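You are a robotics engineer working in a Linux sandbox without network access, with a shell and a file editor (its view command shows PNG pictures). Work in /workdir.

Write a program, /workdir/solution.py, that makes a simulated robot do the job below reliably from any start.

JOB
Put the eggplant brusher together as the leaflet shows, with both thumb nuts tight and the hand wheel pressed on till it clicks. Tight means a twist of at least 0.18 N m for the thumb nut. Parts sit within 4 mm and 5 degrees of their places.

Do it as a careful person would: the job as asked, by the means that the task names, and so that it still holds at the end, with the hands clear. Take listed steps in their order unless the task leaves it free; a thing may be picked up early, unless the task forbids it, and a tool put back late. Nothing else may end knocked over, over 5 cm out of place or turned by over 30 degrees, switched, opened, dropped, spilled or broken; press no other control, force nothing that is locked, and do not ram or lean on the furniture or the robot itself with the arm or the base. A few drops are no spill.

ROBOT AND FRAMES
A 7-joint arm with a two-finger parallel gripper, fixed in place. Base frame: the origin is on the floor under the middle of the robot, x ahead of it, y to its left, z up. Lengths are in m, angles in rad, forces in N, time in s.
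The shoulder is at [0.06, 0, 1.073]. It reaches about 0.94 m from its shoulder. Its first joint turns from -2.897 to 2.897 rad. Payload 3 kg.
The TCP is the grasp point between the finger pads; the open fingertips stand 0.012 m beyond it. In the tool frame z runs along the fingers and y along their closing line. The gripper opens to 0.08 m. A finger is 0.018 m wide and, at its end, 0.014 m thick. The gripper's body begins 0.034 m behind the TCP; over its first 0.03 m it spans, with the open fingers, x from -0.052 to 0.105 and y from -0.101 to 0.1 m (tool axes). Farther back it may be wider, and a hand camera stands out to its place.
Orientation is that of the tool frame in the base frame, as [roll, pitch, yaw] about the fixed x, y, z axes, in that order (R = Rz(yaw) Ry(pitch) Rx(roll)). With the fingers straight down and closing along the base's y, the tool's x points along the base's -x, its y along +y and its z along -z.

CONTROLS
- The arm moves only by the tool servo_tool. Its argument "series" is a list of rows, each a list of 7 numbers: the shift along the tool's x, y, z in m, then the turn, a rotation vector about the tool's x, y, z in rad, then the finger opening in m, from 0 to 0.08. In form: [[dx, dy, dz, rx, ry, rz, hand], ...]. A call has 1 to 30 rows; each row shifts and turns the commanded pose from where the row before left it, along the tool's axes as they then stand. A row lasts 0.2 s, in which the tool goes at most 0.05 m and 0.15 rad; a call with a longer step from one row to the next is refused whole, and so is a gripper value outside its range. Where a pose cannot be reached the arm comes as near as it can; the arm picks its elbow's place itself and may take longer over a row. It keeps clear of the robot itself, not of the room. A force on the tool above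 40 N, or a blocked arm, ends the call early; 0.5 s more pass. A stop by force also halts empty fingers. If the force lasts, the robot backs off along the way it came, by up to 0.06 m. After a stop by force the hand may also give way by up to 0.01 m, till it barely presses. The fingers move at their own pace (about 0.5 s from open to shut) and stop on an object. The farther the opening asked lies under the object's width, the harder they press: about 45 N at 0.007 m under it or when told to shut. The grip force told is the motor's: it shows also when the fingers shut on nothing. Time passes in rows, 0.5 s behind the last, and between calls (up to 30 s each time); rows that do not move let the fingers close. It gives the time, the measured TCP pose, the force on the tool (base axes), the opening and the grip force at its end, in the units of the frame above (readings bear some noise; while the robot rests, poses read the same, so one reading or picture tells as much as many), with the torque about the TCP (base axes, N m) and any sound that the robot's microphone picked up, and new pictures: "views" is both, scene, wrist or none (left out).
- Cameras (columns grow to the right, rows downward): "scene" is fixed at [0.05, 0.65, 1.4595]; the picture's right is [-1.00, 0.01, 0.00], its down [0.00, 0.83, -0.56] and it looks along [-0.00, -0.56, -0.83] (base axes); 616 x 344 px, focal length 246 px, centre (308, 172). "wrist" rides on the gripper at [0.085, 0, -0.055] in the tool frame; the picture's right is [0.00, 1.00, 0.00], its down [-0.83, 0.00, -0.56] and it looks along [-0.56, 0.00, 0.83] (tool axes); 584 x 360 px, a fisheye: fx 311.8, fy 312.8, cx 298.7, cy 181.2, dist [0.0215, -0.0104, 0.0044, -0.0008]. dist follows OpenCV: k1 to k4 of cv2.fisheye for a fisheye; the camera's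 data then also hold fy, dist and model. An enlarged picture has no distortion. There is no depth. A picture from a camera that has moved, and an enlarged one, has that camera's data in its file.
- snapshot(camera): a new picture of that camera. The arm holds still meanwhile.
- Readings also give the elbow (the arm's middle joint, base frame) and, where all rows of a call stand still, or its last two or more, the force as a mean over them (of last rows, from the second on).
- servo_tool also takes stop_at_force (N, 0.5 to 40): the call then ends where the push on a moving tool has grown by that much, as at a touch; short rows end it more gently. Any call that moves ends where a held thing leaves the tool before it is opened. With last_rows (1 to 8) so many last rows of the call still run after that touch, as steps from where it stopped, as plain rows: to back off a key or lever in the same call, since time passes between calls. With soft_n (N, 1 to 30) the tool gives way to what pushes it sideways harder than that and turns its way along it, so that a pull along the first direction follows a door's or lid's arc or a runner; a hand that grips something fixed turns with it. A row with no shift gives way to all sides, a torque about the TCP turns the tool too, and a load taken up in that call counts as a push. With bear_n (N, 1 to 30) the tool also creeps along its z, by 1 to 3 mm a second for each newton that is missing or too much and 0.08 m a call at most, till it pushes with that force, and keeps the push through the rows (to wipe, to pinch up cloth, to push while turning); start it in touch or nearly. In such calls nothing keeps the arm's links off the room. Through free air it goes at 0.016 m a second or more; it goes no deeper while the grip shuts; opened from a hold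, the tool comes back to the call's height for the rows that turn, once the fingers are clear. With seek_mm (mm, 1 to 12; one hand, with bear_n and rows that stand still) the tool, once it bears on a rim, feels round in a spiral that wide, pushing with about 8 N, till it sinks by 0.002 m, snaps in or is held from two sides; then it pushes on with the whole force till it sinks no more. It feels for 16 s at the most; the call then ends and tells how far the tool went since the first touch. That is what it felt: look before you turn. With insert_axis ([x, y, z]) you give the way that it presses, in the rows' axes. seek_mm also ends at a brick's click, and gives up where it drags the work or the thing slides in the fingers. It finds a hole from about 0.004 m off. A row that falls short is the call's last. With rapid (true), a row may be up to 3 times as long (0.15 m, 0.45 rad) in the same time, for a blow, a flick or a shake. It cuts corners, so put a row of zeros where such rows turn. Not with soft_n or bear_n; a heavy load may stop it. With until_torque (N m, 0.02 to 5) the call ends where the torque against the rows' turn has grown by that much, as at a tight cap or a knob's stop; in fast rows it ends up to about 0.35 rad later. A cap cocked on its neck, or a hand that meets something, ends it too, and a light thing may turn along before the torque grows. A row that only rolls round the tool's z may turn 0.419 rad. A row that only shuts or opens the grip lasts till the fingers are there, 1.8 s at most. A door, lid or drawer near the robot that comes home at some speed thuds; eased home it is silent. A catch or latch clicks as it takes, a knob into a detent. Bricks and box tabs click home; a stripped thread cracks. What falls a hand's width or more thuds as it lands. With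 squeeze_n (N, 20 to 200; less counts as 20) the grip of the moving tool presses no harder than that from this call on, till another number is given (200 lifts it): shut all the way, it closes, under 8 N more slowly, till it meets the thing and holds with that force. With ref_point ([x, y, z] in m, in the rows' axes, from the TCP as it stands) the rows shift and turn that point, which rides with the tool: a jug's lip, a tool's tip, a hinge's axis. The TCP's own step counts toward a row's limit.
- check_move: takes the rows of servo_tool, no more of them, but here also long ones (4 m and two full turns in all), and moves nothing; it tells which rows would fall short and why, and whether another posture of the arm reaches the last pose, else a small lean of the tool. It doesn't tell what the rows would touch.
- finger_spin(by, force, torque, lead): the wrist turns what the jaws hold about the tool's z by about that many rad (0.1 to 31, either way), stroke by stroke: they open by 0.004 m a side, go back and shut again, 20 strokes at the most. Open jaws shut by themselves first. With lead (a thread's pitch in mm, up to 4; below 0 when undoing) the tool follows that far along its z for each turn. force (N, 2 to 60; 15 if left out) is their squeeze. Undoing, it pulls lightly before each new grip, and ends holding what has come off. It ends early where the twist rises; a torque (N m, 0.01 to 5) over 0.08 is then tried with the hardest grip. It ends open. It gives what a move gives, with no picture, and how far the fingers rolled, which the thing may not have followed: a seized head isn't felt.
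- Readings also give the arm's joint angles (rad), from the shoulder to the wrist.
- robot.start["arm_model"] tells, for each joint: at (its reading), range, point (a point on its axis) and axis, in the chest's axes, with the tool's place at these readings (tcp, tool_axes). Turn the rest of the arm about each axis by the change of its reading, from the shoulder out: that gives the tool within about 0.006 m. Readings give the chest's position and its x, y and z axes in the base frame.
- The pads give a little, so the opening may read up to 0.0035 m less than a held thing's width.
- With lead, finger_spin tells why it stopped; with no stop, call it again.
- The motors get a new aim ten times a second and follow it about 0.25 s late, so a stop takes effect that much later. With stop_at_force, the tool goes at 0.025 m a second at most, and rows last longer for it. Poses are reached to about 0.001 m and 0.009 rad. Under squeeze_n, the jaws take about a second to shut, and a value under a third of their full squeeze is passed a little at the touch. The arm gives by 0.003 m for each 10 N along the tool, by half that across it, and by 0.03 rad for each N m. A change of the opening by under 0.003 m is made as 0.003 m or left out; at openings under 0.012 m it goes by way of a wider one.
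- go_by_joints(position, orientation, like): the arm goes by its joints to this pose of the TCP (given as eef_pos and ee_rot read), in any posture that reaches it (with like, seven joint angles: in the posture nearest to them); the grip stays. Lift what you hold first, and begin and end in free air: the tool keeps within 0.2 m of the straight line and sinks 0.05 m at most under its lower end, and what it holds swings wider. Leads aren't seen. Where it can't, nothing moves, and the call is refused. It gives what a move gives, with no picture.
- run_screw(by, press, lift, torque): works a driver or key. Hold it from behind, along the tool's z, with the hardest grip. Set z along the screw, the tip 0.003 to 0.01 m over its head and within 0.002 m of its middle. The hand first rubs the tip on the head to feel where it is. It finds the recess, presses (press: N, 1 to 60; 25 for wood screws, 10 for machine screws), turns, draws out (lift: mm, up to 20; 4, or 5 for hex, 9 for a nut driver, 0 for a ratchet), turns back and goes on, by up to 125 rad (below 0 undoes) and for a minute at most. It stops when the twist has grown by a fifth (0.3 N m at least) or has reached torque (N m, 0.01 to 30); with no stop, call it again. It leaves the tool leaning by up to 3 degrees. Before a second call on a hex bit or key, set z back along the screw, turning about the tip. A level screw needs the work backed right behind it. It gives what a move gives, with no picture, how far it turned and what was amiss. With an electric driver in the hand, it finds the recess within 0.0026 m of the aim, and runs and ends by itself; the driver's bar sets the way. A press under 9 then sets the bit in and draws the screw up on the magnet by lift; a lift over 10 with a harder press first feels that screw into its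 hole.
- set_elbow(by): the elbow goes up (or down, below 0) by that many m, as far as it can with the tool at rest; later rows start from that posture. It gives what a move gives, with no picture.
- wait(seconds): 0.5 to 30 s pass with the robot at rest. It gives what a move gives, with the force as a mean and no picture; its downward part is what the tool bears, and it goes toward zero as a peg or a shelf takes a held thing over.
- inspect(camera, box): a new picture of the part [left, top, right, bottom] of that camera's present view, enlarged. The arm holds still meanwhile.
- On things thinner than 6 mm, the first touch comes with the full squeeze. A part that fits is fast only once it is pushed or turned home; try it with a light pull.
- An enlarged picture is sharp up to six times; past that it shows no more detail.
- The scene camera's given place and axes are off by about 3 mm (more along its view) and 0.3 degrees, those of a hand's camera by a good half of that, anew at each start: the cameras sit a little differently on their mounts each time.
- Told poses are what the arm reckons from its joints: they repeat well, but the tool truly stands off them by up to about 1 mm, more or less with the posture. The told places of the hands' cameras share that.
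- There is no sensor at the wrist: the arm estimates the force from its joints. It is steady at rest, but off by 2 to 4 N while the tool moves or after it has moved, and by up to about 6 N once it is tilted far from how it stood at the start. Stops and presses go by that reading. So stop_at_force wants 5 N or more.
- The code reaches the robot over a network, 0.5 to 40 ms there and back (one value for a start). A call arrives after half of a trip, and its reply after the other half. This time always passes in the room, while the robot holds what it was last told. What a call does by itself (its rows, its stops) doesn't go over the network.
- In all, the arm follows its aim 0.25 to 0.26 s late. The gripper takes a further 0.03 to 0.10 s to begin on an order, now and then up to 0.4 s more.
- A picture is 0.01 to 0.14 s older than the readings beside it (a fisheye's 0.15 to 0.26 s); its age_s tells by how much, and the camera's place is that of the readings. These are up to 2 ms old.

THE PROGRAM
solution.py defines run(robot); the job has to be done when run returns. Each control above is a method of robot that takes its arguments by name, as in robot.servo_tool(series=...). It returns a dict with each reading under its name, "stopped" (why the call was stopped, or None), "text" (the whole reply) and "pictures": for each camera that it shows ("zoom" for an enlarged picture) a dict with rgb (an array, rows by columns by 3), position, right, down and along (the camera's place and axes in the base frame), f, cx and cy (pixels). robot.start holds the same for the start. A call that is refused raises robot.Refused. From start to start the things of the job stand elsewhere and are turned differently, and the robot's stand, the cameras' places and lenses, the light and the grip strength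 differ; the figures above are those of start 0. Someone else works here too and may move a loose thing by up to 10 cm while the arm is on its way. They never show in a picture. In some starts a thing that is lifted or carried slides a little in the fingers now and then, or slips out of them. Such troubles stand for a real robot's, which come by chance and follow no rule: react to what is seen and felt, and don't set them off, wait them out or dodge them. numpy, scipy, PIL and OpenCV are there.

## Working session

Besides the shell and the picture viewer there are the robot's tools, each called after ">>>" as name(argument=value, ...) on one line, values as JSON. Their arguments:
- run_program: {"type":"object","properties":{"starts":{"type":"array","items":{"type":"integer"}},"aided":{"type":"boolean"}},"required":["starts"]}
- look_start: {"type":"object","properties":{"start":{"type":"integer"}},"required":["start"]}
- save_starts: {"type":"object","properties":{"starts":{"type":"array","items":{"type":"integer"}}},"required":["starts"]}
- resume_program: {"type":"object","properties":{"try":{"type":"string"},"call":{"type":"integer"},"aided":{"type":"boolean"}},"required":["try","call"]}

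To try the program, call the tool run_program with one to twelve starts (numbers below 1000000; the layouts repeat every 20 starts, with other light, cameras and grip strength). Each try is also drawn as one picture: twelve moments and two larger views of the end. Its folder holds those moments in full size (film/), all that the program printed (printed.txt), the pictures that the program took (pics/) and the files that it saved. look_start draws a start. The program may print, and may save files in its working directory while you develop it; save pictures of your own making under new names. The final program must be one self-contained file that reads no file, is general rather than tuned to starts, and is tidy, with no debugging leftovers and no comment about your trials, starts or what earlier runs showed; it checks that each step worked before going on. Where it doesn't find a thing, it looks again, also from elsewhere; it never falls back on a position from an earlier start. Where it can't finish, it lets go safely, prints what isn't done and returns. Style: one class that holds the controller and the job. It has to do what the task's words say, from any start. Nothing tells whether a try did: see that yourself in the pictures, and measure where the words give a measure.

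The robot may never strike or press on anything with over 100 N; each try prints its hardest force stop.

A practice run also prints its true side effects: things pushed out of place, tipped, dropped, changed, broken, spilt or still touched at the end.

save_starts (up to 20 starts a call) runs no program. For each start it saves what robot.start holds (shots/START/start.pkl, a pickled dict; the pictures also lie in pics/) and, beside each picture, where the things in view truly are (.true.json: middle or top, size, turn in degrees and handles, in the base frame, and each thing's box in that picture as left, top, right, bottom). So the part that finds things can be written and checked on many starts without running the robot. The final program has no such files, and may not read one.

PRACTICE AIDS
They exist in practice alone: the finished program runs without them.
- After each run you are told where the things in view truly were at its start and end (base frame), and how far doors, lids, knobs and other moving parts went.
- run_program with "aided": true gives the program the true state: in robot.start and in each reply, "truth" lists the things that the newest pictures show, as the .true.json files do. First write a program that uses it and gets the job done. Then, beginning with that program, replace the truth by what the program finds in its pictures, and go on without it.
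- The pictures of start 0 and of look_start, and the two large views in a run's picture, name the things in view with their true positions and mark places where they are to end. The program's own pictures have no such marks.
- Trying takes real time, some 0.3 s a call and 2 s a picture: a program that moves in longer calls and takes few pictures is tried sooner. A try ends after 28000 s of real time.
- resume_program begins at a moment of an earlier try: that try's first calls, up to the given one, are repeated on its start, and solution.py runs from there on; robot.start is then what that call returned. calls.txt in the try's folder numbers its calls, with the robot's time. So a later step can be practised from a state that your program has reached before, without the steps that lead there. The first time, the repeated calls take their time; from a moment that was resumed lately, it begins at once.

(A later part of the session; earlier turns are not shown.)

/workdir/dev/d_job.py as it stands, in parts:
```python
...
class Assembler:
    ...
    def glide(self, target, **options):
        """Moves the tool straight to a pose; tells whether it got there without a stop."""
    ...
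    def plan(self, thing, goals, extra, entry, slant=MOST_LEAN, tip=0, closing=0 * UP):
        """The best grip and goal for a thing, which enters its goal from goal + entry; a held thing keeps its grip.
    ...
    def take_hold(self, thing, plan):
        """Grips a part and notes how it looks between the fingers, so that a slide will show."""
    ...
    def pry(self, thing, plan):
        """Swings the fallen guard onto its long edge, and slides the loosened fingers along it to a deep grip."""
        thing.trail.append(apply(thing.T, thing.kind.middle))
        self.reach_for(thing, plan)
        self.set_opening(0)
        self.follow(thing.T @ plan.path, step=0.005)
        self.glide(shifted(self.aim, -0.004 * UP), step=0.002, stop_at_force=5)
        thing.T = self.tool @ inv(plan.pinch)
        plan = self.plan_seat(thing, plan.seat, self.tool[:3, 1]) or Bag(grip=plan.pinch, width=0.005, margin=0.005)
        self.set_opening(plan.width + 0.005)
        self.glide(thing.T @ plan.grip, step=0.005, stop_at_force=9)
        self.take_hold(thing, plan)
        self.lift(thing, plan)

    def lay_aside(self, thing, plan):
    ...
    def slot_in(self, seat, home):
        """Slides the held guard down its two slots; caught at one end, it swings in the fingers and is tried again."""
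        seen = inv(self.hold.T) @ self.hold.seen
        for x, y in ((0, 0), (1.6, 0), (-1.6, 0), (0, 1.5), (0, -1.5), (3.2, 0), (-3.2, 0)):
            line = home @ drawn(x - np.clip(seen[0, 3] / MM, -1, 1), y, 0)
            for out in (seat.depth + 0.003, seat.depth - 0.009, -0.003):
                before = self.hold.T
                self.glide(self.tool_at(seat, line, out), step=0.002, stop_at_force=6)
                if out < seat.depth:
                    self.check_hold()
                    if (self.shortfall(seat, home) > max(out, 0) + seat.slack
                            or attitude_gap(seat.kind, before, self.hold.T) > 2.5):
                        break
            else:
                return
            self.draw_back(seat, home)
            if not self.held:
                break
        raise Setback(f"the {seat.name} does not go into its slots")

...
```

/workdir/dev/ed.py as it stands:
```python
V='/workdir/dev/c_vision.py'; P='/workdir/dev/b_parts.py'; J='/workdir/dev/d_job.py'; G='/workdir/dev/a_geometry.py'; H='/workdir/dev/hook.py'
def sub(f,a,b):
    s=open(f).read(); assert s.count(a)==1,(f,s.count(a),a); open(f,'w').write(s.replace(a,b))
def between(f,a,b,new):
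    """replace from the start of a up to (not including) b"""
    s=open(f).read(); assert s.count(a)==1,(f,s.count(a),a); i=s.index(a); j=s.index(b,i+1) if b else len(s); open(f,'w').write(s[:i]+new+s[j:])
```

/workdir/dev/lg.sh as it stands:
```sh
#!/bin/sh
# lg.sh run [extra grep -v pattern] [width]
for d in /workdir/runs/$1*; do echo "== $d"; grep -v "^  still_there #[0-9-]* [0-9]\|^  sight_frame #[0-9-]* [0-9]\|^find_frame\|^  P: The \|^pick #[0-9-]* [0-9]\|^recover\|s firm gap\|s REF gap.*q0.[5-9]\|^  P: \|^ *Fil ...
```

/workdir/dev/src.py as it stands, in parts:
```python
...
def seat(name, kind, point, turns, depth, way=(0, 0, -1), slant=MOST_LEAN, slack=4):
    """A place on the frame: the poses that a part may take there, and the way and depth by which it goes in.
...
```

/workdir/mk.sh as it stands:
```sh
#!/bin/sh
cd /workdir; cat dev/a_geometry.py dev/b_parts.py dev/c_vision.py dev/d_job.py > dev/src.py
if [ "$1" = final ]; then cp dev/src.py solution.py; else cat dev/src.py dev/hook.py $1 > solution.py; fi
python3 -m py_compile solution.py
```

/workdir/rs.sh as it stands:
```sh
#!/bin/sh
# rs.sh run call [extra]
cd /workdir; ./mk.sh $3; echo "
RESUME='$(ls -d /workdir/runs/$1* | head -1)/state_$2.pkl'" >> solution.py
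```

View /workdir/v/a.png

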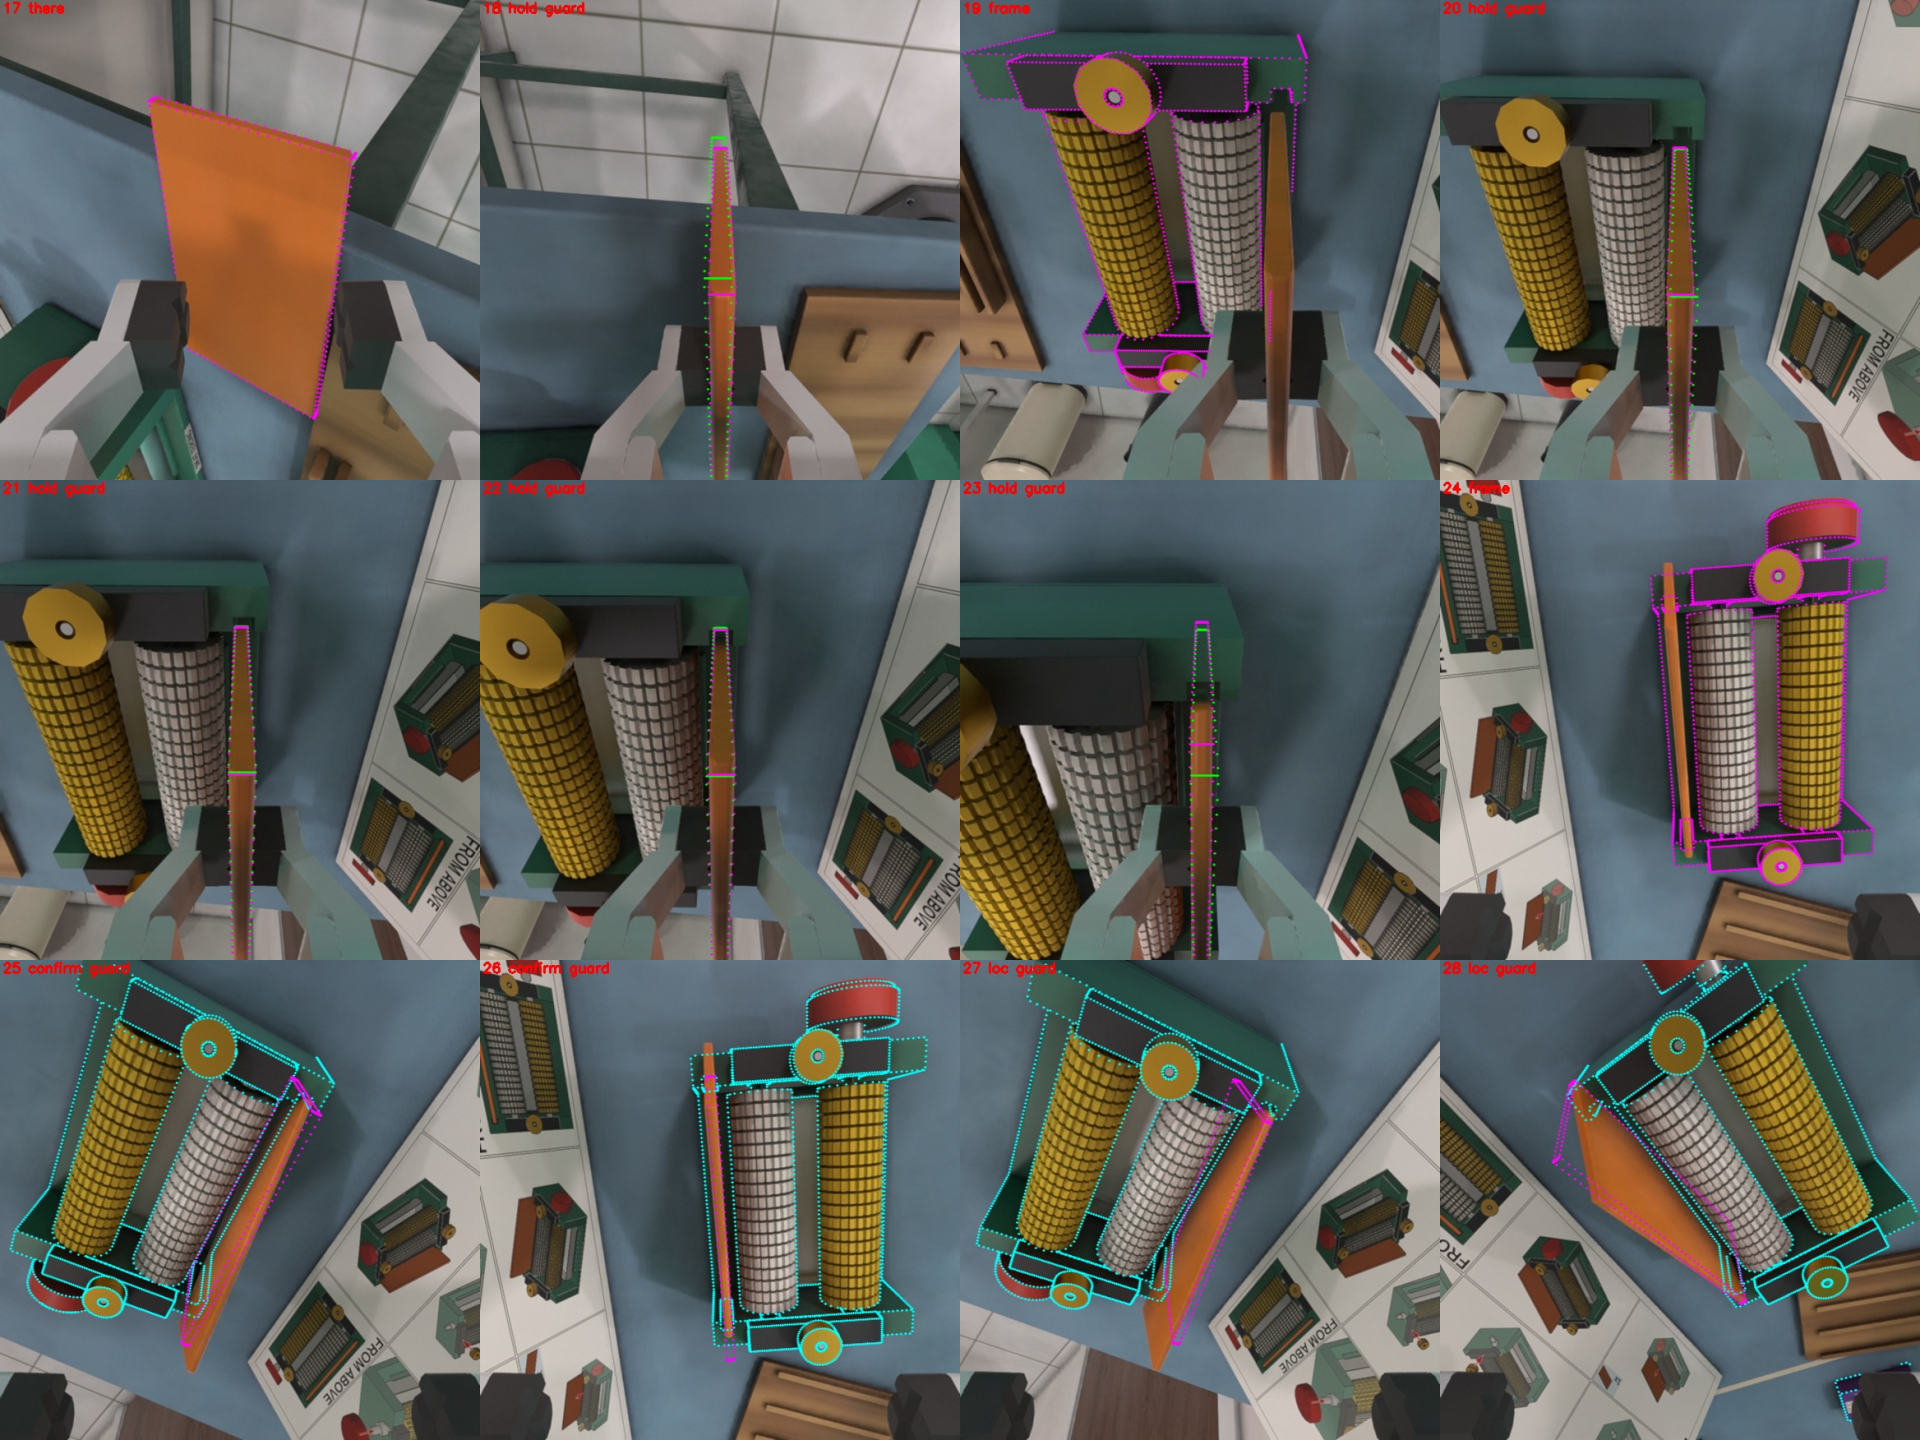

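```bash
cd /workdir; python3 - <<'E'
exec(open('dev/ed.py').read())
sub(J,'''        self.glide(thing.T @ plan.grip, step=0.005, stop_at_force=9)
        self.take_hold(thing, plan)
''','''        self.glide(thing.T @ plan.grip, step=0.005, stop_at_force=9)
        self.take_hold(thing, plan)
        self.hold.T = self.hold.seen
''')
sub(J,'''            for out in (seat.depth + 0.003, seat.depth - 0.009, -0.003):
                before = self.hold.T
''','''            before = self.hold.T
            for out in (seat.depth + 0.003, seat.depth - 0.008, seat.depth - 0.016, -0.003):
''')
E
./rs.sh 047_start315 267
```

```text
(no output)
```

>>> resume_program(try="047_start315", call=267, aided=true)

```text
start 315: the program ran to its end; ended at 1238 s after 303 calls; force stops 0; side effects: none; picture: runs/050_start315/film.png
truly, at the start (base frame, m): brusher frame middle [0.525, 0.411, 0.791], turned -49.0 degrees; dirt pan middle [0.69, 0.288, 0.751], turned -52.0 degrees; drive brush middle [0.338, 0.556, 0.769], turned -38.0 degrees; short brush middle [0.382, 0.502, 0.769], turned -38.0 degrees; bearing keeper middle [0.404, 0.351, 0.754], turned 29.0 degrees; bearing keeper middle [0.261, 0.414, 0.75], turned -138.0 degrees; splash guard middle [0.499, 0.231, 0.79], turned -45.0 degrees; thumb nut middle [0.606, 0.122, 0.749], turned -95.0 degrees; thumb nut middle [0.435, 0.244, 0.756], turned 169.0 degrees; hand wheel middle [0.551, 0.129, 0.775], turned -135.0 degrees; fittings board middle [0.462, 0.224, 0.752], turned -45.0 degrees
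truly, at the end (base frame, m): brusher frame middle [0.531, 0.458, 0.791], turned -43.0 degrees; dirt pan middle [0.532, 0.458, 0.761], turned 137.0 degrees; drive brush middle [0.521, 0.427, 0.801], turned -133.0 degrees; short brush middle [0.551, 0.478, 0.801], turned -133.0 degrees; bearing keeper middle [0.467, 0.517, 0.817], turned 137.0 degrees; bearing keeper middle [0.594, 0.399, 0.817], turned 137.0 degrees; splash guard middle [0.572, 0.502, 0.812], turned 137.0 degrees; thumb nut middle [0.467, 0.518, 0.835], turned 99.0 degrees; thumb nut middle [0.594, 0.399, 0.835], turned -33.0 degrees; hand wheel middle [0.596, 0.358, 0.801], turned -133.0 degrees; brusher leaflet middle [0.757, 0.572, 0.873], turned -45.0 degrees; roller rest middle [0.355, 0.524, 0.747], turned -38.0 degrees; fittings board middle [0.462, 0.224, 0.752], turned -45.0 degrees; seed packet middle [0.276, 0.636, 0.749], turned -48.0 degrees
truly, parts that move: light switch rocker turns from -7 (shut) to 7 (open) degrees: 7 at the start, 7 to 7 on the way, 7 at the end; second light switch rocker turns from -7 (shut) to 7 (open) degrees: 7 at the start, 7 to 7 on the way, 7 at the end
```

```bash
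cd /workdir; dev/lg.sh 050 'try 0 at' 130 | head -70
```

```text
== /workdir/runs/050_start315
survey #267-277 fra:0 gua:0 boa:0 whe:0 nut:0 nut:0 pac:0 pac:0 d3
plan_seat #277-277 nut cost 26 lean 4/0 at [ 0. 0. 19.] margin 12.0/8.0
plan_seat #277-277 nut none
plan_aside #277-277 nut none
plan_pull #277-277 leeway 8.4 at [ 87. -59. 70.] move [-40.0 39.1 0.2 | 0.0 -0.0 6.6]
locate #277-284 nut tilt 3.3 z 6.6 d5
plan_seat #284-284 nut cost 32 lean 3/0 at [ 0. 0. 19.] margin 12.0/8.0
fetch #284-293 SETBACK the fingers missed the nut
--- right thumb nut try 1 at #295
plan_seat #295-295 nut cost 32 lean 3/0 at [ 0. 0. 19.] margin 12.0/8.0
plan_seat #295-295 nut none
plan_aside #295-295 nut none
plan_pull #295-295 leeway 8.4 at [ 87. -59. 70.] move [-40.0 39.1 0.2 | 0.0 -0.0 6.6]
locate #295-302 SETBACK the nut is not where it was
--- right thumb nut try 2 at #302
survey #302-312 fra:0 gua:0 boa:0 whe:0 nut:0 nut:0 pac:0 pac:0 d11
plan_seat #312-312 nut none
plan_seat #312-312 nut cost 0 lean 0/0 at [ 0. 0. 16.] margin 12.0/8.0
plan_aside #312-312 nut cost 67 lean 33/30 at [-4. -2. 18.] margin 8.0/8.0
plan_seat #312-312 nut none
plan_aside #312-312 nut none
plan_pull #312-312 leeway 13.0 at [ 87. -59. 70.] move [-40.1 39.1 0.2 | 0.0 -0.0 6.6]
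locate #312-319 nut tilt 0.0 z 8.0 d13
plan_seat #319-319 nut cost 48 lean 0/0 at [ 0. 0. 19.] margin 12.0/8.0
insert #339-340 short 5.6 force [-0.5, -1.4, -0.1]
 #341 finger_spin: fingers rolled: 17.977 / strokes: 7 / j [ 1.02 0.59 -0.46 1.91 0.39 0.74 2.07] z 0.8496 gap 39.8
 #343 finger_spin: fingers rolled: 17.279 / strokes: 7 / j [ 1.05 0.61 -0.49 1.92 0.43 0.72 2.07] z 0.8462 gap 38.5
 #345 finger_spin STOP the twist at the wrist rose to the torque asked for
 #345 finger_spin: fingers rolled: 2.321 / strokes: 4 / j [ 0.48 0.54 0.1 1.93 -0.08 0.67 -0.56] z 0.8464 gap 39.1
tighten #340-346 
confirm #346-354 right thumb nut [0.3 -0.7 -0.4 | -1.4 -1.4 0.0] q0.80 f0.89 seen 1.87 d20
locate #354-361 nut tilt 180.0 z 16.0 d22
plan_seat #361-361 nut none
plan_aside #361-361 nut none
plan_pull #361-361 leeway 11.0 at [ 87. -59. 70.] move [-40.2 39.1 0.2 | 0.0 -0.0 6.5]
locate #373-381 frame tilt 0.1 z -0.1 d25
shift_frame #361-381 [530.6 456.6 740.4 | -0.1 -0.1 -43.3]
locate #381-388 nut tilt 180.0 z 16.0 d27
plan_seat #388-388 nut none
plan_seat #388-388 nut none
plan_aside #388-388 nut cost 233 lean 45/30 at [-6. 0. -1.] margin 8.0/8.0
set_down #399-409 
locate #409-416 nut tilt 90.0 z 13.2 err [-0.4 -0.6 1.6] d32
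plan_seat #416-416 nut none
plan_seat #416-416 nut cost 0 lean 0/0 at [ 0. 0. 16.] margin 12.0/8.0
plan_aside #416-416 nut cost 71 lean 45/30 at [-6. 1. 16.] margin 12.0/8.0
set_down #427-437 
locate #437-444 nut tilt 0.0 z -0.0 err [-1. -1.2 0.5] d37
plan_seat #444-444 nut cost 0 lean 0/0 at [ 0. 0. 16.] margin 12.0/8.0
insert #466-467 short 7.5 force [-1.5, 0.0, -0.7]
 #468 finger_spin: fingers rolled: 19.199 / strokes: 7 / j [ 1.13 0.64 -0.24 1.77 0.2 0.75 2.07] z 0.8448 gap 39.8
 #470 finger_spin: fingers rolled: 17.279 / strokes: 7 / j [ 1.16 0.66 -0.28 1.75 0.24 0.78 2.07] z 0.8411 gap 38.9
 #472 finger_spin STOP the twist at the wrist rose to the torque asked for
 #472 finger_spin: fingers rolled: 5.149 / strokes: 5 / j [ 0.68 0.66 0.26 1.76 -0.24 0.78 -0.3 ] z 0.8405 gap 38.7
tighten #467-473 
confirm #473-481 left thumb nut [-0.0 -0.9 0.3 | 0.1 0.1 0.0] q0.85 f0.93 seen 1.84 d45
locate #481-488 wheel tilt 0.0 z 34.8 err [-1.1 -1.1 0.3] d47
plan_seat #488-488 wheel cost 16 lean 8/8 at [13. 0. 2.] margin 12.0/8.0
 #510 servo_tool: heard: snap
insert #509-510 short -1.5 force [0.4, -4.8, 0.1]
press_on #510-511 short -1.5 force [-1.4, -3.5, 0.4] heard None
confirm #514-521 hand wheel [-1.1 -0.1 -0.5 | 0.0 -0.7 0.0] q0.85 f0.94 seen 1.98 d55
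locate #521-528 guard tilt 0.0 z 7.7 err [-0.4 -1. 0.7] d57
plan_seat #528-528 guard cost 0 lean 0/0 at [-35. 0. 72.] margin 12.0/8.0
 check_hold #543-545 SLID gap 5.0 [-0.0 0.1 -1.8 | 0.1 -0.4 -0.1] q0.90 d61
slot_in #550-560 short 2.3
confirm #563-570 splash guard [-1.1 0.7 -0.9 | -0.2 2.2 -0.3] q0.85 f0.75 seen 1.11 d68
calls 570 cpu 73
```

```bash
cd /workdir; ./mk.sh dev/x_drop.py
```

```text
(no output)
```

>>> run_program(starts=[340,341,342,343,344,345,346,347,348,349,353,356], aided=true)

```text
start 340: the program ran to its end; ended at 986 s after 452 calls; force stops 0; side effects: none; picture: runs/051_start340/film.png
truly, at the start (base frame, m): brusher frame middle [0.619, 0.464, 0.791], turned -39.0 degrees; dirt pan middle [0.76, 0.333, 0.751], turned -47.0 degrees; drive brush middle [0.412, 0.652, 0.769], turned -38.0 degrees; short brush middle [0.456, 0.597, 0.769], turned -38.0 degrees; bearing keeper middle [0.379, 0.475, 0.75], turned -150.0 degrees; bearing keeper middle [0.446, 0.394, 0.758], turned 15.0 degrees; splash guard middle [0.579, 0.31, 0.79], turned -48.0 degrees; thumb nut middle [0.477, 0.246, 0.748], turned 149.0 degrees; thumb nut middle [0.543, 0.3, 0.756], turned -164.0 degrees; hand wheel middle [0.625, 0.207, 0.775], turned -138.0 degrees; fittings board middle [0.541, 0.306, 0.752], turned -48.0 degrees; roller rest middle [0.428, 0.619, 0.747], turned -38.0 degrees; seed packet middle [0.255, 0.614, 0.749], turned -41.0 degrees
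truly, at the end (base frame, m): brusher frame middle [0.619, 0.463, 0.791], turned -38.0 degrees; dirt pan middle [0.618, 0.464, 0.761], turned 142.0 degrees; drive brush middle [0.612, 0.432, 0.801], turned -129.0 degrees; short brush middle [0.637, 0.486, 0.801], turned -128.0 degrees; bearing keeper middle [0.687, 0.41, 0.817], turned -38.0 degrees; bearing keeper middle [0.551, 0.517, 0.817], turned -38.0 degrees; splash guard middle [0.656, 0.51, 0.812], turned -38.0 degrees; thumb nut middle [0.687, 0.409, 0.835], turned -51.0 degrees; thumb nut middle [0.55, 0.518, 0.835], turned -4.0 degrees; hand wheel middle [0.691, 0.369, 0.801], turned -129.0 degrees; brusher leaflet middle [0.796, 0.642, 0.873], turned -35.0 degrees; fittings board middle [0.539, 0.304, 0.752], turned -48.0 degrees; roller rest middle [0.429, 0.619, 0.747], turned -38.0 degrees
truly, parts that move: light switch rocker turns from -7 (shut) to 7 (open) degrees: 7 at the start, 7 to 7 on the way, 7 at the end; second light switch rocker turns from -7 (shut) to 7 (open) degrees: 7 at the start, 7 to 7 on the way, 7 at the end; brown mailer right inner wall turns from 90 (shut) to 0 (open) degrees: -0 at the start, -0 to -0 on the way, -0 at the end; brown mailer right back ear turns from 90 (shut) to 0 (open) degrees: 0 at the start, 0 to 0 on the way, 0 at the end; brown mailer right lid wing turns from 90 (shut) to 0 (open) degrees: 0 at the start, 0 to 0 on the way, 0 at the end; brown mailer right wall top turns from 90 (shut) to 0 (open) degrees: -0 at the start, -0 to -0 on the way, -0 at the end

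start 341: the program ran to its end; ended at 1082 s after 524 calls; force stops 0; side effects: none; picture: runs/051_start341/film.png
truly, at the start (base frame, m): brusher frame middle [0.695, 0.426, 0.791], turned -53.0 degrees; dirt pan middle [0.835, 0.281, 0.751], turned 63.0 degrees; drive brush middle [0.504, 0.562, 0.769], turned -62.0 degrees; short brush middle [0.522, 0.495, 0.769], turned -62.0 degrees; bearing keeper middle [0.527, 0.335, 0.758], turned 144.0 degrees; bearing keeper middle [0.432, 0.401, 0.75], turned -135.0 degrees; splash guard middle [0.678, 0.234, 0.79], turned -42.0 degrees; thumb nut middle [0.529, 0.191, 0.748], turned 116.0 degrees; thumb nut middle [0.618, 0.225, 0.756], turned 143.0 degrees; hand wheel middle [0.736, 0.137, 0.775], turned -132.0 degrees; fittings board middle [0.641, 0.226, 0.752], turned -42.0 degrees
truly, at the end (base frame, m): brusher frame middle [0.673, 0.409, 0.791], turned -39.0 degrees; dirt pan middle [0.673, 0.409, 0.761], turned -40.0 degrees; drive brush middle [0.666, 0.378, 0.801], turned -129.0 degrees; short brush middle [0.692, 0.432, 0.801], turned -129.0 degrees; bearing keeper middle [0.606, 0.464, 0.817], turned 141.0 degrees; bearing keeper middle [0.74, 0.355, 0.817], turned -39.0 degrees; splash guard middle [0.711, 0.456, 0.812], turned 140.0 degrees; thumb nut middle [0.74, 0.354, 0.835], turned -173.0 degrees; thumb nut middle [0.605, 0.465, 0.835], turned -70.0 degrees; hand wheel middle [0.745, 0.314, 0.801], turned -129.0 degrees; brusher leaflet middle [0.856, 0.583, 0.873], turned -50.0 degrees; fittings board middle [0.642, 0.227, 0.752], turned -42.0 degrees; roller rest middle [0.506, 0.525, 0.747], turned -62.0 degrees
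truly, parts that move: brown mailer right inner wall turns from 90 (shut) to 0 (open) degrees: -0 at the start, -0 to -0 on the way, -0 at the end; brown mailer right wall top turns from 90 (shut) to 0 (open) degrees: -0 at the start, -0 to -0 on the way, -0 at the end; brown mailer right back ear turns from 90 (shut) to 0 (open) degrees: 0 at the start, 0 to 0 on the way, 0 at the end; brown mailer right outer wall turns from 90 (shut) to 0 (open) degrees: -0 at the start, -0 to -0 on the way, -0 at the end

start 342: the program ran to its end; ended at 1254 s after 553 calls; force stops 1, the hardest at 40 N; side effects: none; picture: runs/051_start342/film.png
truly, at the start (base frame, m): brusher frame middle [0.538, 0.329, 0.791], turned -42.0 degrees; dirt pan middle [0.682, 0.2, 0.751], turned 22.0 degrees; drive brush middle [0.335, 0.477, 0.769], turned -45.0 degrees; short brush middle [0.372, 0.418, 0.769], turned -45.0 degrees; bearing keeper middle [0.258, 0.328, 0.75], turned -133.0 degrees; bearing keeper middle [0.464, 0.247, 0.75], turned -130.0 degrees; splash guard middle [0.499, 0.16, 0.79], turned -45.0 degrees; thumb nut middle [0.355, 0.151, 0.748], turned 43.0 degrees; thumb nut middle [0.585, 0.006, 0.748], turned 81.0 degrees; hand wheel middle [0.551, 0.059, 0.775], turned -135.0 degrees; fittings board middle [0.462, 0.153, 0.752], turned -45.0 degrees
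truly, at the end (base frame, m): brusher frame middle [0.537, 0.329, 0.791], turned -42.0 degrees; dirt pan middle [0.537, 0.328, 0.761], turned 138.0 degrees; drive brush middle [0.528, 0.297, 0.801], turned -132.0 degrees; short brush middle [0.557, 0.35, 0.801], turned -132.0 degrees; bearing keeper middle [0.601, 0.27, 0.817], turned -42.0 degrees; bearing keeper middle [0.473, 0.387, 0.817], turned 137.0 degrees; splash guard middle [0.577, 0.373, 0.812], turned 138.0 degrees; thumb nut middle [0.472, 0.387, 0.835], turned -154.0 degrees; thumb nut middle [0.601, 0.27, 0.835], turned -116.0 degrees; hand wheel middle [0.603, 0.229, 0.801], turned -133.0 degrees; brusher leaflet middle [0.654, 0.581, 0.873], turned -38.0 degrees; roller rest middle [0.348, 0.442, 0.747], turned -45.0 degrees; fittings board middle [0.458, 0.151, 0.752], turned -46.0 degrees; seed packet middle [0.276, 0.565, 0.749], turned -48.0 degrees
truly, parts that move: brown mailer right inner wall turns from 90 (shut) to 0 (open) degrees: -0 at the start, -0 to -0 on the way, -0 at the end; brown mailer right wall top turns from 90 (shut) to 0 (open) degrees: -0 at the start, -0 to -0 on the way, -0 at the end; brown mailer right outer wall turns from 90 (shut) to 0 (open) degrees: -0 at the start, -0 to -0 on the way, -0 at the end; brown mailer right front ear turns from 90 (shut) to 0 (open) degrees: -0 at the start, -0 to -0 on the way, -0 at the end

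start 343: the program ran to its end; ended at 1370 s after 625 calls; force stops 0; side effects: none; picture: runs/051_start343/film.png
truly, at the start (base frame, m): brusher frame middle [0.619, 0.47, 0.791], turned -138.0 degrees; dirt pan middle [0.733, 0.365, 0.751], turned -132.0 degrees; drive brush middle [0.402, 0.678, 0.769], turned -33.0 degrees; short brush middle [0.45, 0.628, 0.769], turned -33.0 degrees; bearing keeper middle [0.392, 0.426, 0.758], turned -20.0 degrees; bearing keeper middle [0.331, 0.531, 0.75], turned 30.0 degrees; splash guard middle [0.533, 0.338, 0.79], turned -49.0 degrees; thumb nut middle [0.562, 0.568, 0.748], turned -136.0 degrees; thumb nut middle [0.51, 0.249, 0.756], turned -177.0 degrees; hand wheel middle [0.578, 0.234, 0.775], turned -139.0 degrees; seed packet middle [0.22, 0.65, 0.749], turned -41.0 degrees
truly, at the end (base frame, m): brusher frame middle [0.58, 0.49, 0.791], turned -159.0 degrees; dirt pan middle [0.582, 0.489, 0.761], turned -159.0 degrees; drive brush middle [0.557, 0.512, 0.801], turned 111.0 degrees; short brush middle [0.592, 0.464, 0.801], turned -69.0 degrees; bearing keeper middle [0.662, 0.522, 0.817], turned -159.0 degrees; bearing keeper middle [0.5, 0.459, 0.817], turned 26.0 degrees; splash guard middle [0.603, 0.434, 0.812], turned -159.0 degrees; thumb nut middle [0.662, 0.521, 0.835], turned 107.0 degrees; thumb nut middle [0.499, 0.458, 0.835], turned 78.0 degrees; hand wheel middle [0.462, 0.475, 0.801], turned 111.0 degrees; fittings board middle [0.493, 0.333, 0.752], turned -49.0 degrees; brusher leaflet middle [0.735, 0.685, 0.873], turned -49.0 degrees; roller rest middle [0.421, 0.647, 0.747], turned -33.0 degrees
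truly, parts that move: brown mailer right inner wall turns from 90 (shut) to 0 (open) degrees: -0 at the start, -0 to -0 on the way, -0 at the end; brown mailer right wall top turns from 90 (shut) to 0 (open) degrees: -0 at the start, -0 to -0 on the way, -0 at the end; brown mailer right back ear turns from 90 (shut) to 0 (open) degrees: 0 at the start, 0 to 0 on the way, 0 at the end; brown mailer right outer wall turns from 90 (shut) to 0 (open) degrees: -0 at the start, -0 to -0 on the way, -0 at the end; brown mailer right front ear turns from 90 (shut) to 0 (open) degrees: -0 at the start, -0 to -0 on the way, -0 at the end

start 344: the program ran to its end; ended at 1122 s after 517 calls; force stops 0; side effects: none; picture: runs/051_start344/film.png
truly, at the start (base frame, m): brusher frame middle [0.619, 0.496, 0.791], turned -54.0 degrees; dirt pan middle [0.742, 0.324, 0.751], turned -42.0 degrees; drive brush middle [0.444, 0.636, 0.769], turned -41.0 degrees; short brush middle [0.485, 0.58, 0.769], turned -41.0 degrees; bearing keeper middle [0.453, 0.354, 0.758], turned 122.0 degrees; bearing keeper middle [0.493, 0.275, 0.758], turned 18.0 degrees; splash guard middle [0.551, 0.286, 0.79], turned -46.0 degrees; thumb nut middle [0.335, 0.483, 0.748], turned -141.0 degrees; thumb nut middle [0.693, 0.242, 0.748], turned -36.0 degrees; hand wheel middle [0.601, 0.184, 0.775], turned -136.0 degrees; seed packet middle [0.255, 0.614, 0.749], turned -41.0 degrees; brown mailer right inner wall middle [0.211, 0.694, 0.741], turned to -0.0 degrees (shut 90.0, open 0.0); brown mailer right wall top middle [0.188, 0.717, 0.741], turned to -0.0 degrees (shut 90.0, open 0.0); brown mailer right front ear middle [0.1, 0.695, 0.741], turned to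 -0.0 degrees (shut 90.0, open 0.0); seed packet middle [0.347, 0.706, 0.749], turned -48.0 degrees; brown mailer right outer wall middle [0.164, 0.741, 0.741], turned to -0.0 degrees (shut 90.0, open 0.0)
truly, at the end (base frame, m): brusher frame middle [0.606, 0.485, 0.791], turned -62.0 degrees; dirt pan middle [0.607, 0.486, 0.761], turned 118.0 degrees; drive brush middle [0.588, 0.459, 0.801], turned -152.0 degrees; short brush middle [0.632, 0.499, 0.801], turned -153.0 degrees; bearing keeper middle [0.646, 0.409, 0.817], turned 118.0 degrees; bearing keeper middle [0.566, 0.563, 0.817], turned 118.0 degrees; splash guard middle [0.66, 0.514, 0.812], turned 118.0 degrees; thumb nut middle [0.647, 0.408, 0.835], turned -8.0 degrees; thumb nut middle [0.566, 0.562, 0.835], turned 80.0 degrees; hand wheel middle [0.635, 0.369, 0.801], turned -153.0 degrees; brusher leaflet middle [0.719, 0.703, 0.873], turned -42.0 degrees; fittings board middle [0.514, 0.282, 0.752], turned -46.0 degrees; roller rest middle [0.459, 0.602, 0.747], turned -41.0 degrees
truly, parts that move: brown mailer right inner wall turns from 90 (shut) to 0 (open) degrees: -0 at the start, -0 to -0 on the way, -0 at the end; brown mailer right wall top turns from 90 (shut) to 0 (open) degrees: -0 at the start, -0 to -0 on the way, -0 at the end; brown mailer right front ear turns from 90 (shut) to 0 (open) degrees: -0 at the start, -0 to -0 on the way, -0 at the end; brown mailer right outer wall turns from 90 (shut) to 0 (open) degrees: -0 at the start, -0 to -0 on the way, -0 at the end; brown mailer right back ear turns from 90 (shut) to 0 (open) degrees: 0 at the start, 0 to 0 on the way, 0 at the end

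start 345: the program ran to its end; ended at 1046 s after 499 calls; force stops 0; side effects: none; picture: runs/051_start345/film.png
truly, at the start (base frame, m): brusher frame middle [0.639, 0.369, 0.791], turned -50.0 degrees; dirt pan middle [0.78, 0.231, 0.751], turned 148.0 degrees; drive brush middle [0.451, 0.511, 0.769], turned -38.0 degrees; short brush middle [0.495, 0.456, 0.769], turned -38.0 degrees; bearing keeper middle [0.385, 0.33, 0.75], turned -88.0 degrees; bearing keeper middle [0.533, 0.332, 0.749], turned -117.0 degrees; splash guard middle [0.605, 0.195, 0.79], turned -45.0 degrees; thumb nut middle [0.566, 0.085, 0.748], turned -140.0 degrees; thumb nut middle [0.703, 0.052, 0.748], turned 55.0 degrees; hand wheel middle [0.657, 0.094, 0.775], turned -135.0 degrees; roller rest middle [0.468, 0.478, 0.747], turned -38.0 degrees; seed packet middle [0.291, 0.508, 0.749], turned -41.0 degrees; seed packet middle [0.383, 0.6, 0.749], turned -48.0 degrees; brown mailer right inner wall middle [0.247, 0.588, 0.741], turned to -0.0 degrees (shut 90.0, open 0.0); brown mailer right wall top middle [0.223, 0.611, 0.741], turned to -0.0 degrees (shut 90.0, open 0.0); fittings board middle [0.568, 0.189, 0.752], turned -45.0 degrees
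truly, at the end (base frame, m): brusher frame middle [0.638, 0.369, 0.791], turned -49.0 degrees; dirt pan middle [0.638, 0.369, 0.761], turned 131.0 degrees; drive brush middle [0.625, 0.339, 0.801], turned -139.0 degrees; short brush middle [0.66, 0.388, 0.801], turned 40.0 degrees; bearing keeper middle [0.694, 0.304, 0.817], turned -49.0 degrees; bearing keeper middle [0.582, 0.434, 0.817], turned -49.0 degrees; splash guard middle [0.683, 0.408, 0.812], turned 130.0 degrees; thumb nut middle [0.581, 0.435, 0.835], turned 16.0 degrees; thumb nut middle [0.695, 0.303, 0.835], turned 77.0 degrees; hand wheel middle [0.691, 0.261, 0.801], turned -140.0 degrees; brusher leaflet middle [0.763, 0.595, 0.873], turned -55.0 degrees; fittings board middle [0.564, 0.184, 0.752], turned -43.0 degrees; roller rest middle [0.468, 0.477, 0.747], turned -38.0 degrees
truly, parts that move: brown mailer right inner wall turns from 90 (shut) to 0 (open) degrees: -0 at the start, -0 to -0 on the way, -0 at the end; brown mailer right wall top turns from 90 (shut) to 0 (open) degrees: -0 at the start, -0 to -0 on the way, -0 at the end; brown mailer right outer wall turns from 90 (shut) to 0 (open) degrees: -0 at the start, -0 to -0 on the way, -0 at the end; brown mailer right front ear turns from 90 (shut) to 0 (open) degrees: -0 at the start, -0 to -0 on the way, -0 at the end; brown mailer right lid wing turns from 90 (shut) to 0 (open) degrees: 0 at the start, 0 to 0 on the way, 0 at the end; brown mailer right back ear turns from 90 (shut) to 0 (open) degrees: 0 at the start, 0 to 0 on the way, 0 at the end

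start 346: the program ran to its end; ended at 947 s after 434 calls; force stops 0; side effects: none; picture: runs/051_start346/film.png
truly, at the start (base frame, m): brusher frame middle [0.434, -0.549, 0.791], turned -134.0 degrees; dirt pan middle [0.278, -0.684, 0.751], turned -49.0 degrees; drive brush middle [0.536, -0.355, 0.769], turned -136.0 degrees; short brush middle [0.476, -0.391, 0.769], turned -136.0 degrees; bearing keeper middle [0.228, -0.386, 0.758], turned 141.0 degrees; bearing keeper middle [0.536, -0.271, 0.75], turned -135.0 degrees; splash guard middle [0.205, -0.486, 0.79], turned -135.0 degrees; thumb nut middle [0.406, -0.252, 0.748], turned 129.0 degrees; thumb nut middle [0.22, -0.554, 0.748], turned 31.0 degrees; hand wheel middle [0.104, -0.538, 0.775], turned 135.0 degrees; fittings board middle [0.199, -0.449, 0.752], turned -135.0 degrees
truly, at the end (base frame, m): brusher frame middle [0.434, -0.548, 0.791], turned -134.0 degrees; dirt pan middle [0.435, -0.548, 0.761], turned -135.0 degrees; drive brush middle [0.404, -0.538, 0.801], turned 136.0 degrees; short brush middle [0.455, -0.568, 0.801], turned 136.0 degrees; bearing keeper middle [0.495, -0.486, 0.817], turned 46.0 degrees; bearing keeper middle [0.374, -0.611, 0.817], turned 46.0 degrees; splash guard middle [0.477, -0.589, 0.812], turned -134.0 degrees; thumb nut middle [0.374, -0.61, 0.835], turned 108.0 degrees; thumb nut middle [0.495, -0.486, 0.835], turned 82.0 degrees; hand wheel middle [0.333, -0.611, 0.801], turned 136.0 degrees; brusher leaflet middle [0.572, -0.696, 0.873], turned -132.0 degrees; fittings board middle [0.199, -0.449, 0.752], turned -135.0 degrees; roller rest middle [0.501, -0.367, 0.747], turned -136.0 degrees
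truly, parts that move: brown mailer right inner wall turns from 90 (shut) to 0 (open) degrees: -0 at the start, -0 to -0 on the way, -0 at the end; brown mailer right wall top turns from 90 (shut) to 0 (open) degrees: -0 at the start, -0 to -0 on the way, -0 at the end; brown mailer right outer wall turns from 90 (shut) to 0 (open) degrees: -0 at the start, -0 to -0 on the way, -0 at the end; brown mailer right front ear turns from 90 (shut) to 0 (open) degrees: -0 at the start, -0 to -0 on the way, -0 at the end

start 347: the program ran to its end; ended at 1075 s after 472 calls; force stops 0; side effects: none; picture: runs/051_start347/film.png
truly, at the start (base frame, m): brusher frame middle [0.706, -0.111, 0.791], turned -85.0 degrees; dirt pan middle [0.736, -0.292, 0.751], turned -164.0 degrees; drive brush middle [0.711, 0.125, 0.769], turned -107.0 degrees; short brush middle [0.677, 0.064, 0.769], turned -107.0 degrees; bearing keeper middle [0.514, 0.077, 0.75], turned 13.0 degrees; bearing keeper middle [0.579, -0.079, 0.758], turned 1.0 degrees; splash guard middle [0.589, -0.213, 0.79], turned -89.0 degrees; thumb nut middle [0.458, -0.139, 0.748], turned 20.0 degrees; thumb nut middle [0.475, -0.256, 0.748], turned 67.0 degrees; hand wheel middle [0.556, -0.322, 0.775], turned -179.0 degrees; seed packet middle [0.565, 0.254, 0.749], turned -86.0 degrees; roller rest middle [0.687, 0.097, 0.747], turned -107.0 degrees; brown mailer right inner wall middle [0.59, 0.341, 0.741], turned to -0.0 degrees (shut 90.0, open 0.0)
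truly, at the end (base frame, m): brusher frame middle [0.704, -0.111, 0.791], turned -86.0 degrees; dirt pan middle [0.704, -0.112, 0.761], turned -85.0 degrees; drive brush middle [0.676, -0.127, 0.801], turned -176.0 degrees; short brush middle [0.733, -0.11, 0.801], turned 4.0 degrees; bearing keeper middle [0.71, -0.197, 0.817], turned 94.0 degrees; bearing keeper middle [0.698, -0.025, 0.817], turned 94.0 degrees; splash guard middle [0.764, -0.107, 0.812], turned 94.0 degrees; thumb nut middle [0.71, -0.198, 0.835], turned 168.0 degrees; thumb nut middle [0.698, -0.024, 0.835], turned 32.0 degrees; hand wheel middle [0.683, -0.229, 0.801], turned -176.0 degrees; brusher leaflet middle [0.941, -0.027, 0.873], turned -90.0 degrees; fittings board middle [0.557, -0.192, 0.752], turned -88.0 degrees; roller rest middle [0.686, 0.097, 0.747], turned -107.0 degrees
truly, parts that move: brown mailer right inner wall turns from 90 (shut) to 0 (open) degrees: -0 at the start, -0 to -0 on the way, -0 at the end; brown mailer right wall top turns from 90 (shut) to 0 (open) degrees: -0 at the start, -0 to -0 on the way, -0 at the end; brown mailer right back ear turns from 90 (shut) to 0 (open) degrees: 0 at the start, 0 to 0 on the way, 0 at the end; brown mailer right front ear turns from 90 (shut) to 0 (open) degrees: -0 at the start, -0 to -0 on the way, -0 at the end

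start 348: the program ran to its end; ended at 1204 s after 573 calls; force stops 1, the hardest at 40 N; side effects: none; picture: runs/051_start348/film.png
truly, at the start (base frame, m): brusher frame middle [0.605, 0.487, 0.791], turned -51.0 degrees; dirt pan middle [0.754, 0.364, 0.751], turned 56.0 degrees; drive brush middle [0.431, 0.673, 0.769], turned -43.0 degrees; short brush middle [0.471, 0.616, 0.769], turned -43.0 degrees; bearing keeper middle [0.517, 0.239, 0.754], turned 80.0 degrees; bearing keeper middle [0.346, 0.546, 0.75], turned 22.0 degrees; splash guard middle [0.576, 0.284, 0.79], turned -47.0 degrees; thumb nut middle [0.592, 0.341, 0.748], turned 29.0 degrees; thumb nut middle [0.354, 0.37, 0.748], turned -127.0 degrees; hand wheel middle [0.624, 0.181, 0.775], turned -137.0 degrees; fittings board middle [0.538, 0.279, 0.752], turned -47.0 degrees
truly, at the end (base frame, m): brusher frame middle [0.585, 0.513, 0.791], turned -34.0 degrees; dirt pan middle [0.585, 0.513, 0.761], turned -33.0 degrees; drive brush middle [0.581, 0.482, 0.801], turned -124.0 degrees; short brush middle [0.6, 0.539, 0.801], turned 56.0 degrees; bearing keeper middle [0.513, 0.561, 0.817], turned 147.0 degrees; bearing keeper middle [0.658, 0.465, 0.817], turned -34.0 degrees; splash guard middle [0.618, 0.564, 0.812], turned 146.0 degrees; thumb nut middle [0.512, 0.562, 0.835], turned 53.0 degrees; thumb nut middle [0.657, 0.465, 0.835], turned -43.0 degrees; hand wheel middle [0.665, 0.425, 0.801], turned -124.0 degrees; brusher leaflet middle [0.792, 0.615, 0.873], turned -41.0 degrees; roller rest middle [0.446, 0.639, 0.747], turned -43.0 degrees; fittings board middle [0.539, 0.279, 0.752], turned -47.0 degrees
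truly, parts that move: brown mailer right inner wall turns from 90 (shut) to 0 (open) degrees: -0 at the start, -0 to -0 on the way, -0 at the end; brown mailer right wall top turns from 90 (shut) to 0 (open) degrees: -0 at the start, -0 to -0 on the way, -0 at the end; brown mailer right back ear turns from 90 (shut) to 0 (open) degrees: 0 at the start, 0 to 0 on the way, 0 at the end

start 349: the program ran to its end; ended at 1074 s after 485 calls; force stops 0; side effects: none; picture: runs/051_start349/film.png
truly, at the start (base frame, m): brusher frame middle [0.592, 0.4, 0.791], turned 126.0 degrees; dirt pan middle [0.737, 0.248, 0.751], turned 47.0 degrees; drive brush middle [0.421, 0.548, 0.769], turned -41.0 degrees; short brush middle [0.462, 0.492, 0.769], turned -41.0 degrees; bearing keeper middle [0.447, 0.292, 0.758], turned 46.0 degrees; bearing keeper middle [0.483, 0.329, 0.758], turned 46.0 degrees; splash guard middle [0.585, 0.241, 0.79], turned -44.0 degrees; thumb nut middle [0.321, 0.381, 0.748], turned 144.0 degrees; thumb nut middle [0.591, 0.181, 0.756], turned 172.0 degrees; hand wheel middle [0.638, 0.141, 0.775], turned -134.0 degrees; fittings board middle [0.547, 0.234, 0.752], turned -44.0 degrees; roller rest middle [0.436, 0.515, 0.747], turned -41.0 degrees; seed packet middle [0.255, 0.544, 0.749], turned -41.0 degrees
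truly, at the end (base frame, m): brusher frame middle [0.591, 0.4, 0.791], turned 126.0 degrees; dirt pan middle [0.59, 0.4, 0.761], turned -54.0 degrees; drive brush middle [0.605, 0.429, 0.801], turned 36.0 degrees; short brush middle [0.567, 0.383, 0.801], turned 36.0 degrees; bearing keeper middle [0.54, 0.47, 0.817], turned 126.0 degrees; bearing keeper middle [0.643, 0.33, 0.817], turned 127.0 degrees; splash guard middle [0.542, 0.364, 0.812], turned 127.0 degrees; thumb nut middle [0.539, 0.47, 0.835], turned 116.0 degrees; thumb nut middle [0.642, 0.33, 0.835], turned -1.0 degrees; hand wheel middle [0.545, 0.51, 0.801], turned 36.0 degrees; fittings board middle [0.546, 0.232, 0.752], turned -43.0 degrees; roller rest middle [0.436, 0.515, 0.747], turned -41.0 degrees; brusher leaflet middle [0.729, 0.644, 0.873], turned -41.0 degrees
truly, parts that move: light switch rocker turns from -7 (shut) to 7 (open) degrees: 7 at the start, 7 to 7 on the way, 7 at the end; brown mailer right inner wall turns from 90 (shut) to 0 (open) degrees: -0 at the start, -0 to -0 on the way, -0 at the end; brown mailer right wall top turns from 90 (shut) to 0 (open) degrees: -0 at the start, -0 to -0 on the way, -0 at the end; brown mailer right outer wall turns from 90 (shut) to 0 (open) degrees: -0 at the start, -0 to -0 on the way, -0 at the end

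start 353: the program ran to its end; ended at 945 s after 430 calls; force stops 0; side effects: none; picture: runs/051_start353/film.png
truly, at the start (base frame, m): brusher frame middle [0.623, 0.424, 0.791], turned -49.0 degrees; dirt pan middle [0.806, 0.333, 0.751], turned 22.0 degrees; drive brush middle [0.433, 0.592, 0.769], turned -52.0 degrees; short brush middle [0.463, 0.529, 0.769], turned -52.0 degrees; bearing keeper middle [0.375, 0.41, 0.75], turned -112.0 degrees; bearing keeper middle [0.498, 0.336, 0.758], turned 62.0 degrees; splash guard middle [0.606, 0.275, 0.79], turned -47.0 degrees; thumb nut middle [0.556, 0.191, 0.748], turned 41.0 degrees; thumb nut middle [0.408, 0.32, 0.748], turned 12.0 degrees; hand wheel middle [0.654, 0.172, 0.775], turned -137.0 degrees; fittings board middle [0.569, 0.271, 0.752], turned -47.0 degrees; roller rest middle [0.441, 0.556, 0.747], turned -52.0 degrees
truly, at the end (base frame, m): brusher frame middle [0.623, 0.424, 0.791], turned -49.0 degrees; dirt pan middle [0.623, 0.423, 0.761], turned -49.0 degrees; drive brush middle [0.611, 0.394, 0.801], turned -139.0 degrees; short brush middle [0.644, 0.443, 0.801], turned -139.0 degrees; bearing keeper middle [0.68, 0.358, 0.817], turned -49.0 degrees; bearing keeper middle [0.566, 0.489, 0.817], turned 131.0 degrees; splash guard middle [0.668, 0.463, 0.812], turned 131.0 degrees; thumb nut middle [0.565, 0.489, 0.835], turned -160.0 degrees; thumb nut middle [0.68, 0.358, 0.835], turned 161.0 degrees; hand wheel middle [0.678, 0.317, 0.801], turned -139.0 degrees; brusher leaflet middle [0.777, 0.646, 0.873], turned -45.0 degrees; fittings board middle [0.568, 0.27, 0.752], turned -47.0 degrees; roller rest middle [0.441, 0.556, 0.747], turned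 -52.0 degrees
truly, parts that move: brown mailer right inner wall turns from 90 (shut) to 0 (open) degrees: -0 at the start, -0 to -0 on the way, -0 at the end; brown mailer right wall top turns from 90 (shut) to 0 (open) degrees: -0 at the start, -0 to -0 on the way, -0 at the end; brown mailer right outer wall turns from 90 (shut) to 0 (open) degrees: -0 at the start, -0 to -0 on the way, -0 at the end

start 356: the program ran to its end; ended at 1072 s after 546 calls; force stops 0; side effects: none; picture: runs/051_start356/film.png
truly, at the start (base frame, m): brusher frame middle [0.583, 0.45, 0.791], turned -56.0 degrees; dirt pan middle [0.719, 0.293, 0.751], turned 146.0 degrees; drive brush middle [0.377, 0.623, 0.769], turned -40.0 degrees; short brush middle [0.42, 0.568, 0.769], turned -40.0 degrees; bearing keeper middle [0.409, 0.243, 0.75], turned 40.0 degrees; bearing keeper middle [0.407, 0.361, 0.758], turned -138.0 degrees; splash guard middle [0.535, 0.266, 0.79], turned -45.0 degrees; thumb nut middle [0.286, 0.426, 0.748], turned -151.0 degrees; thumb nut middle [0.666, 0.197, 0.748], turned -113.0 degrees; hand wheel middle [0.586, 0.165, 0.775], turned -135.0 degrees; fittings board middle [0.497, 0.26, 0.752], turned -45.0 degrees
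truly, at the end (base frame, m): brusher frame middle [0.583, 0.45, 0.791], turned -56.0 degrees; dirt pan middle [0.583, 0.451, 0.761], turned -56.0 degrees; drive brush middle [0.567, 0.422, 0.801], turned 34.0 degrees; short brush middle [0.606, 0.467, 0.801], turned 34.0 degrees; bearing keeper middle [0.535, 0.523, 0.817], turned -56.0 degrees; bearing keeper middle [0.631, 0.379, 0.817], turned 124.0 degrees; splash guard middle [0.633, 0.484, 0.812], turned 123.0 degrees; thumb nut middle [0.631, 0.378, 0.835], turned -90.0 degrees; thumb nut middle [0.535, 0.523, 0.835], turned 22.0 degrees; hand wheel middle [0.624, 0.337, 0.801], turned 34.0 degrees; brusher leaflet middle [0.652, 0.68, 0.873], turned -45.0 degrees; roller rest middle [0.393, 0.59, 0.747], turned -40.0 degrees; fittings board middle [0.497, 0.26, 0.752], turned -45.0 degrees
truly, parts that move: brown mailer right inner wall turns from 90 (shut) to 0 (open) degrees: -0 at the start, -0 to -0 on the way, -0 at the end; brown mailer right wall top turns from 90 (shut) to 0 (open) degrees: -0 at the start, -0 to -0 on the way, -0 at the end; brown mailer right back ear turns from 90 (shut) to 0 (open) degrees: 0 at the start, 0 to 0 on the way, 0 at the end; brown mailer right front ear turns from 90 (shut) to 0 (open) degrees: -0 at the start, -0 to -0 on the way, -0 at the end
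```

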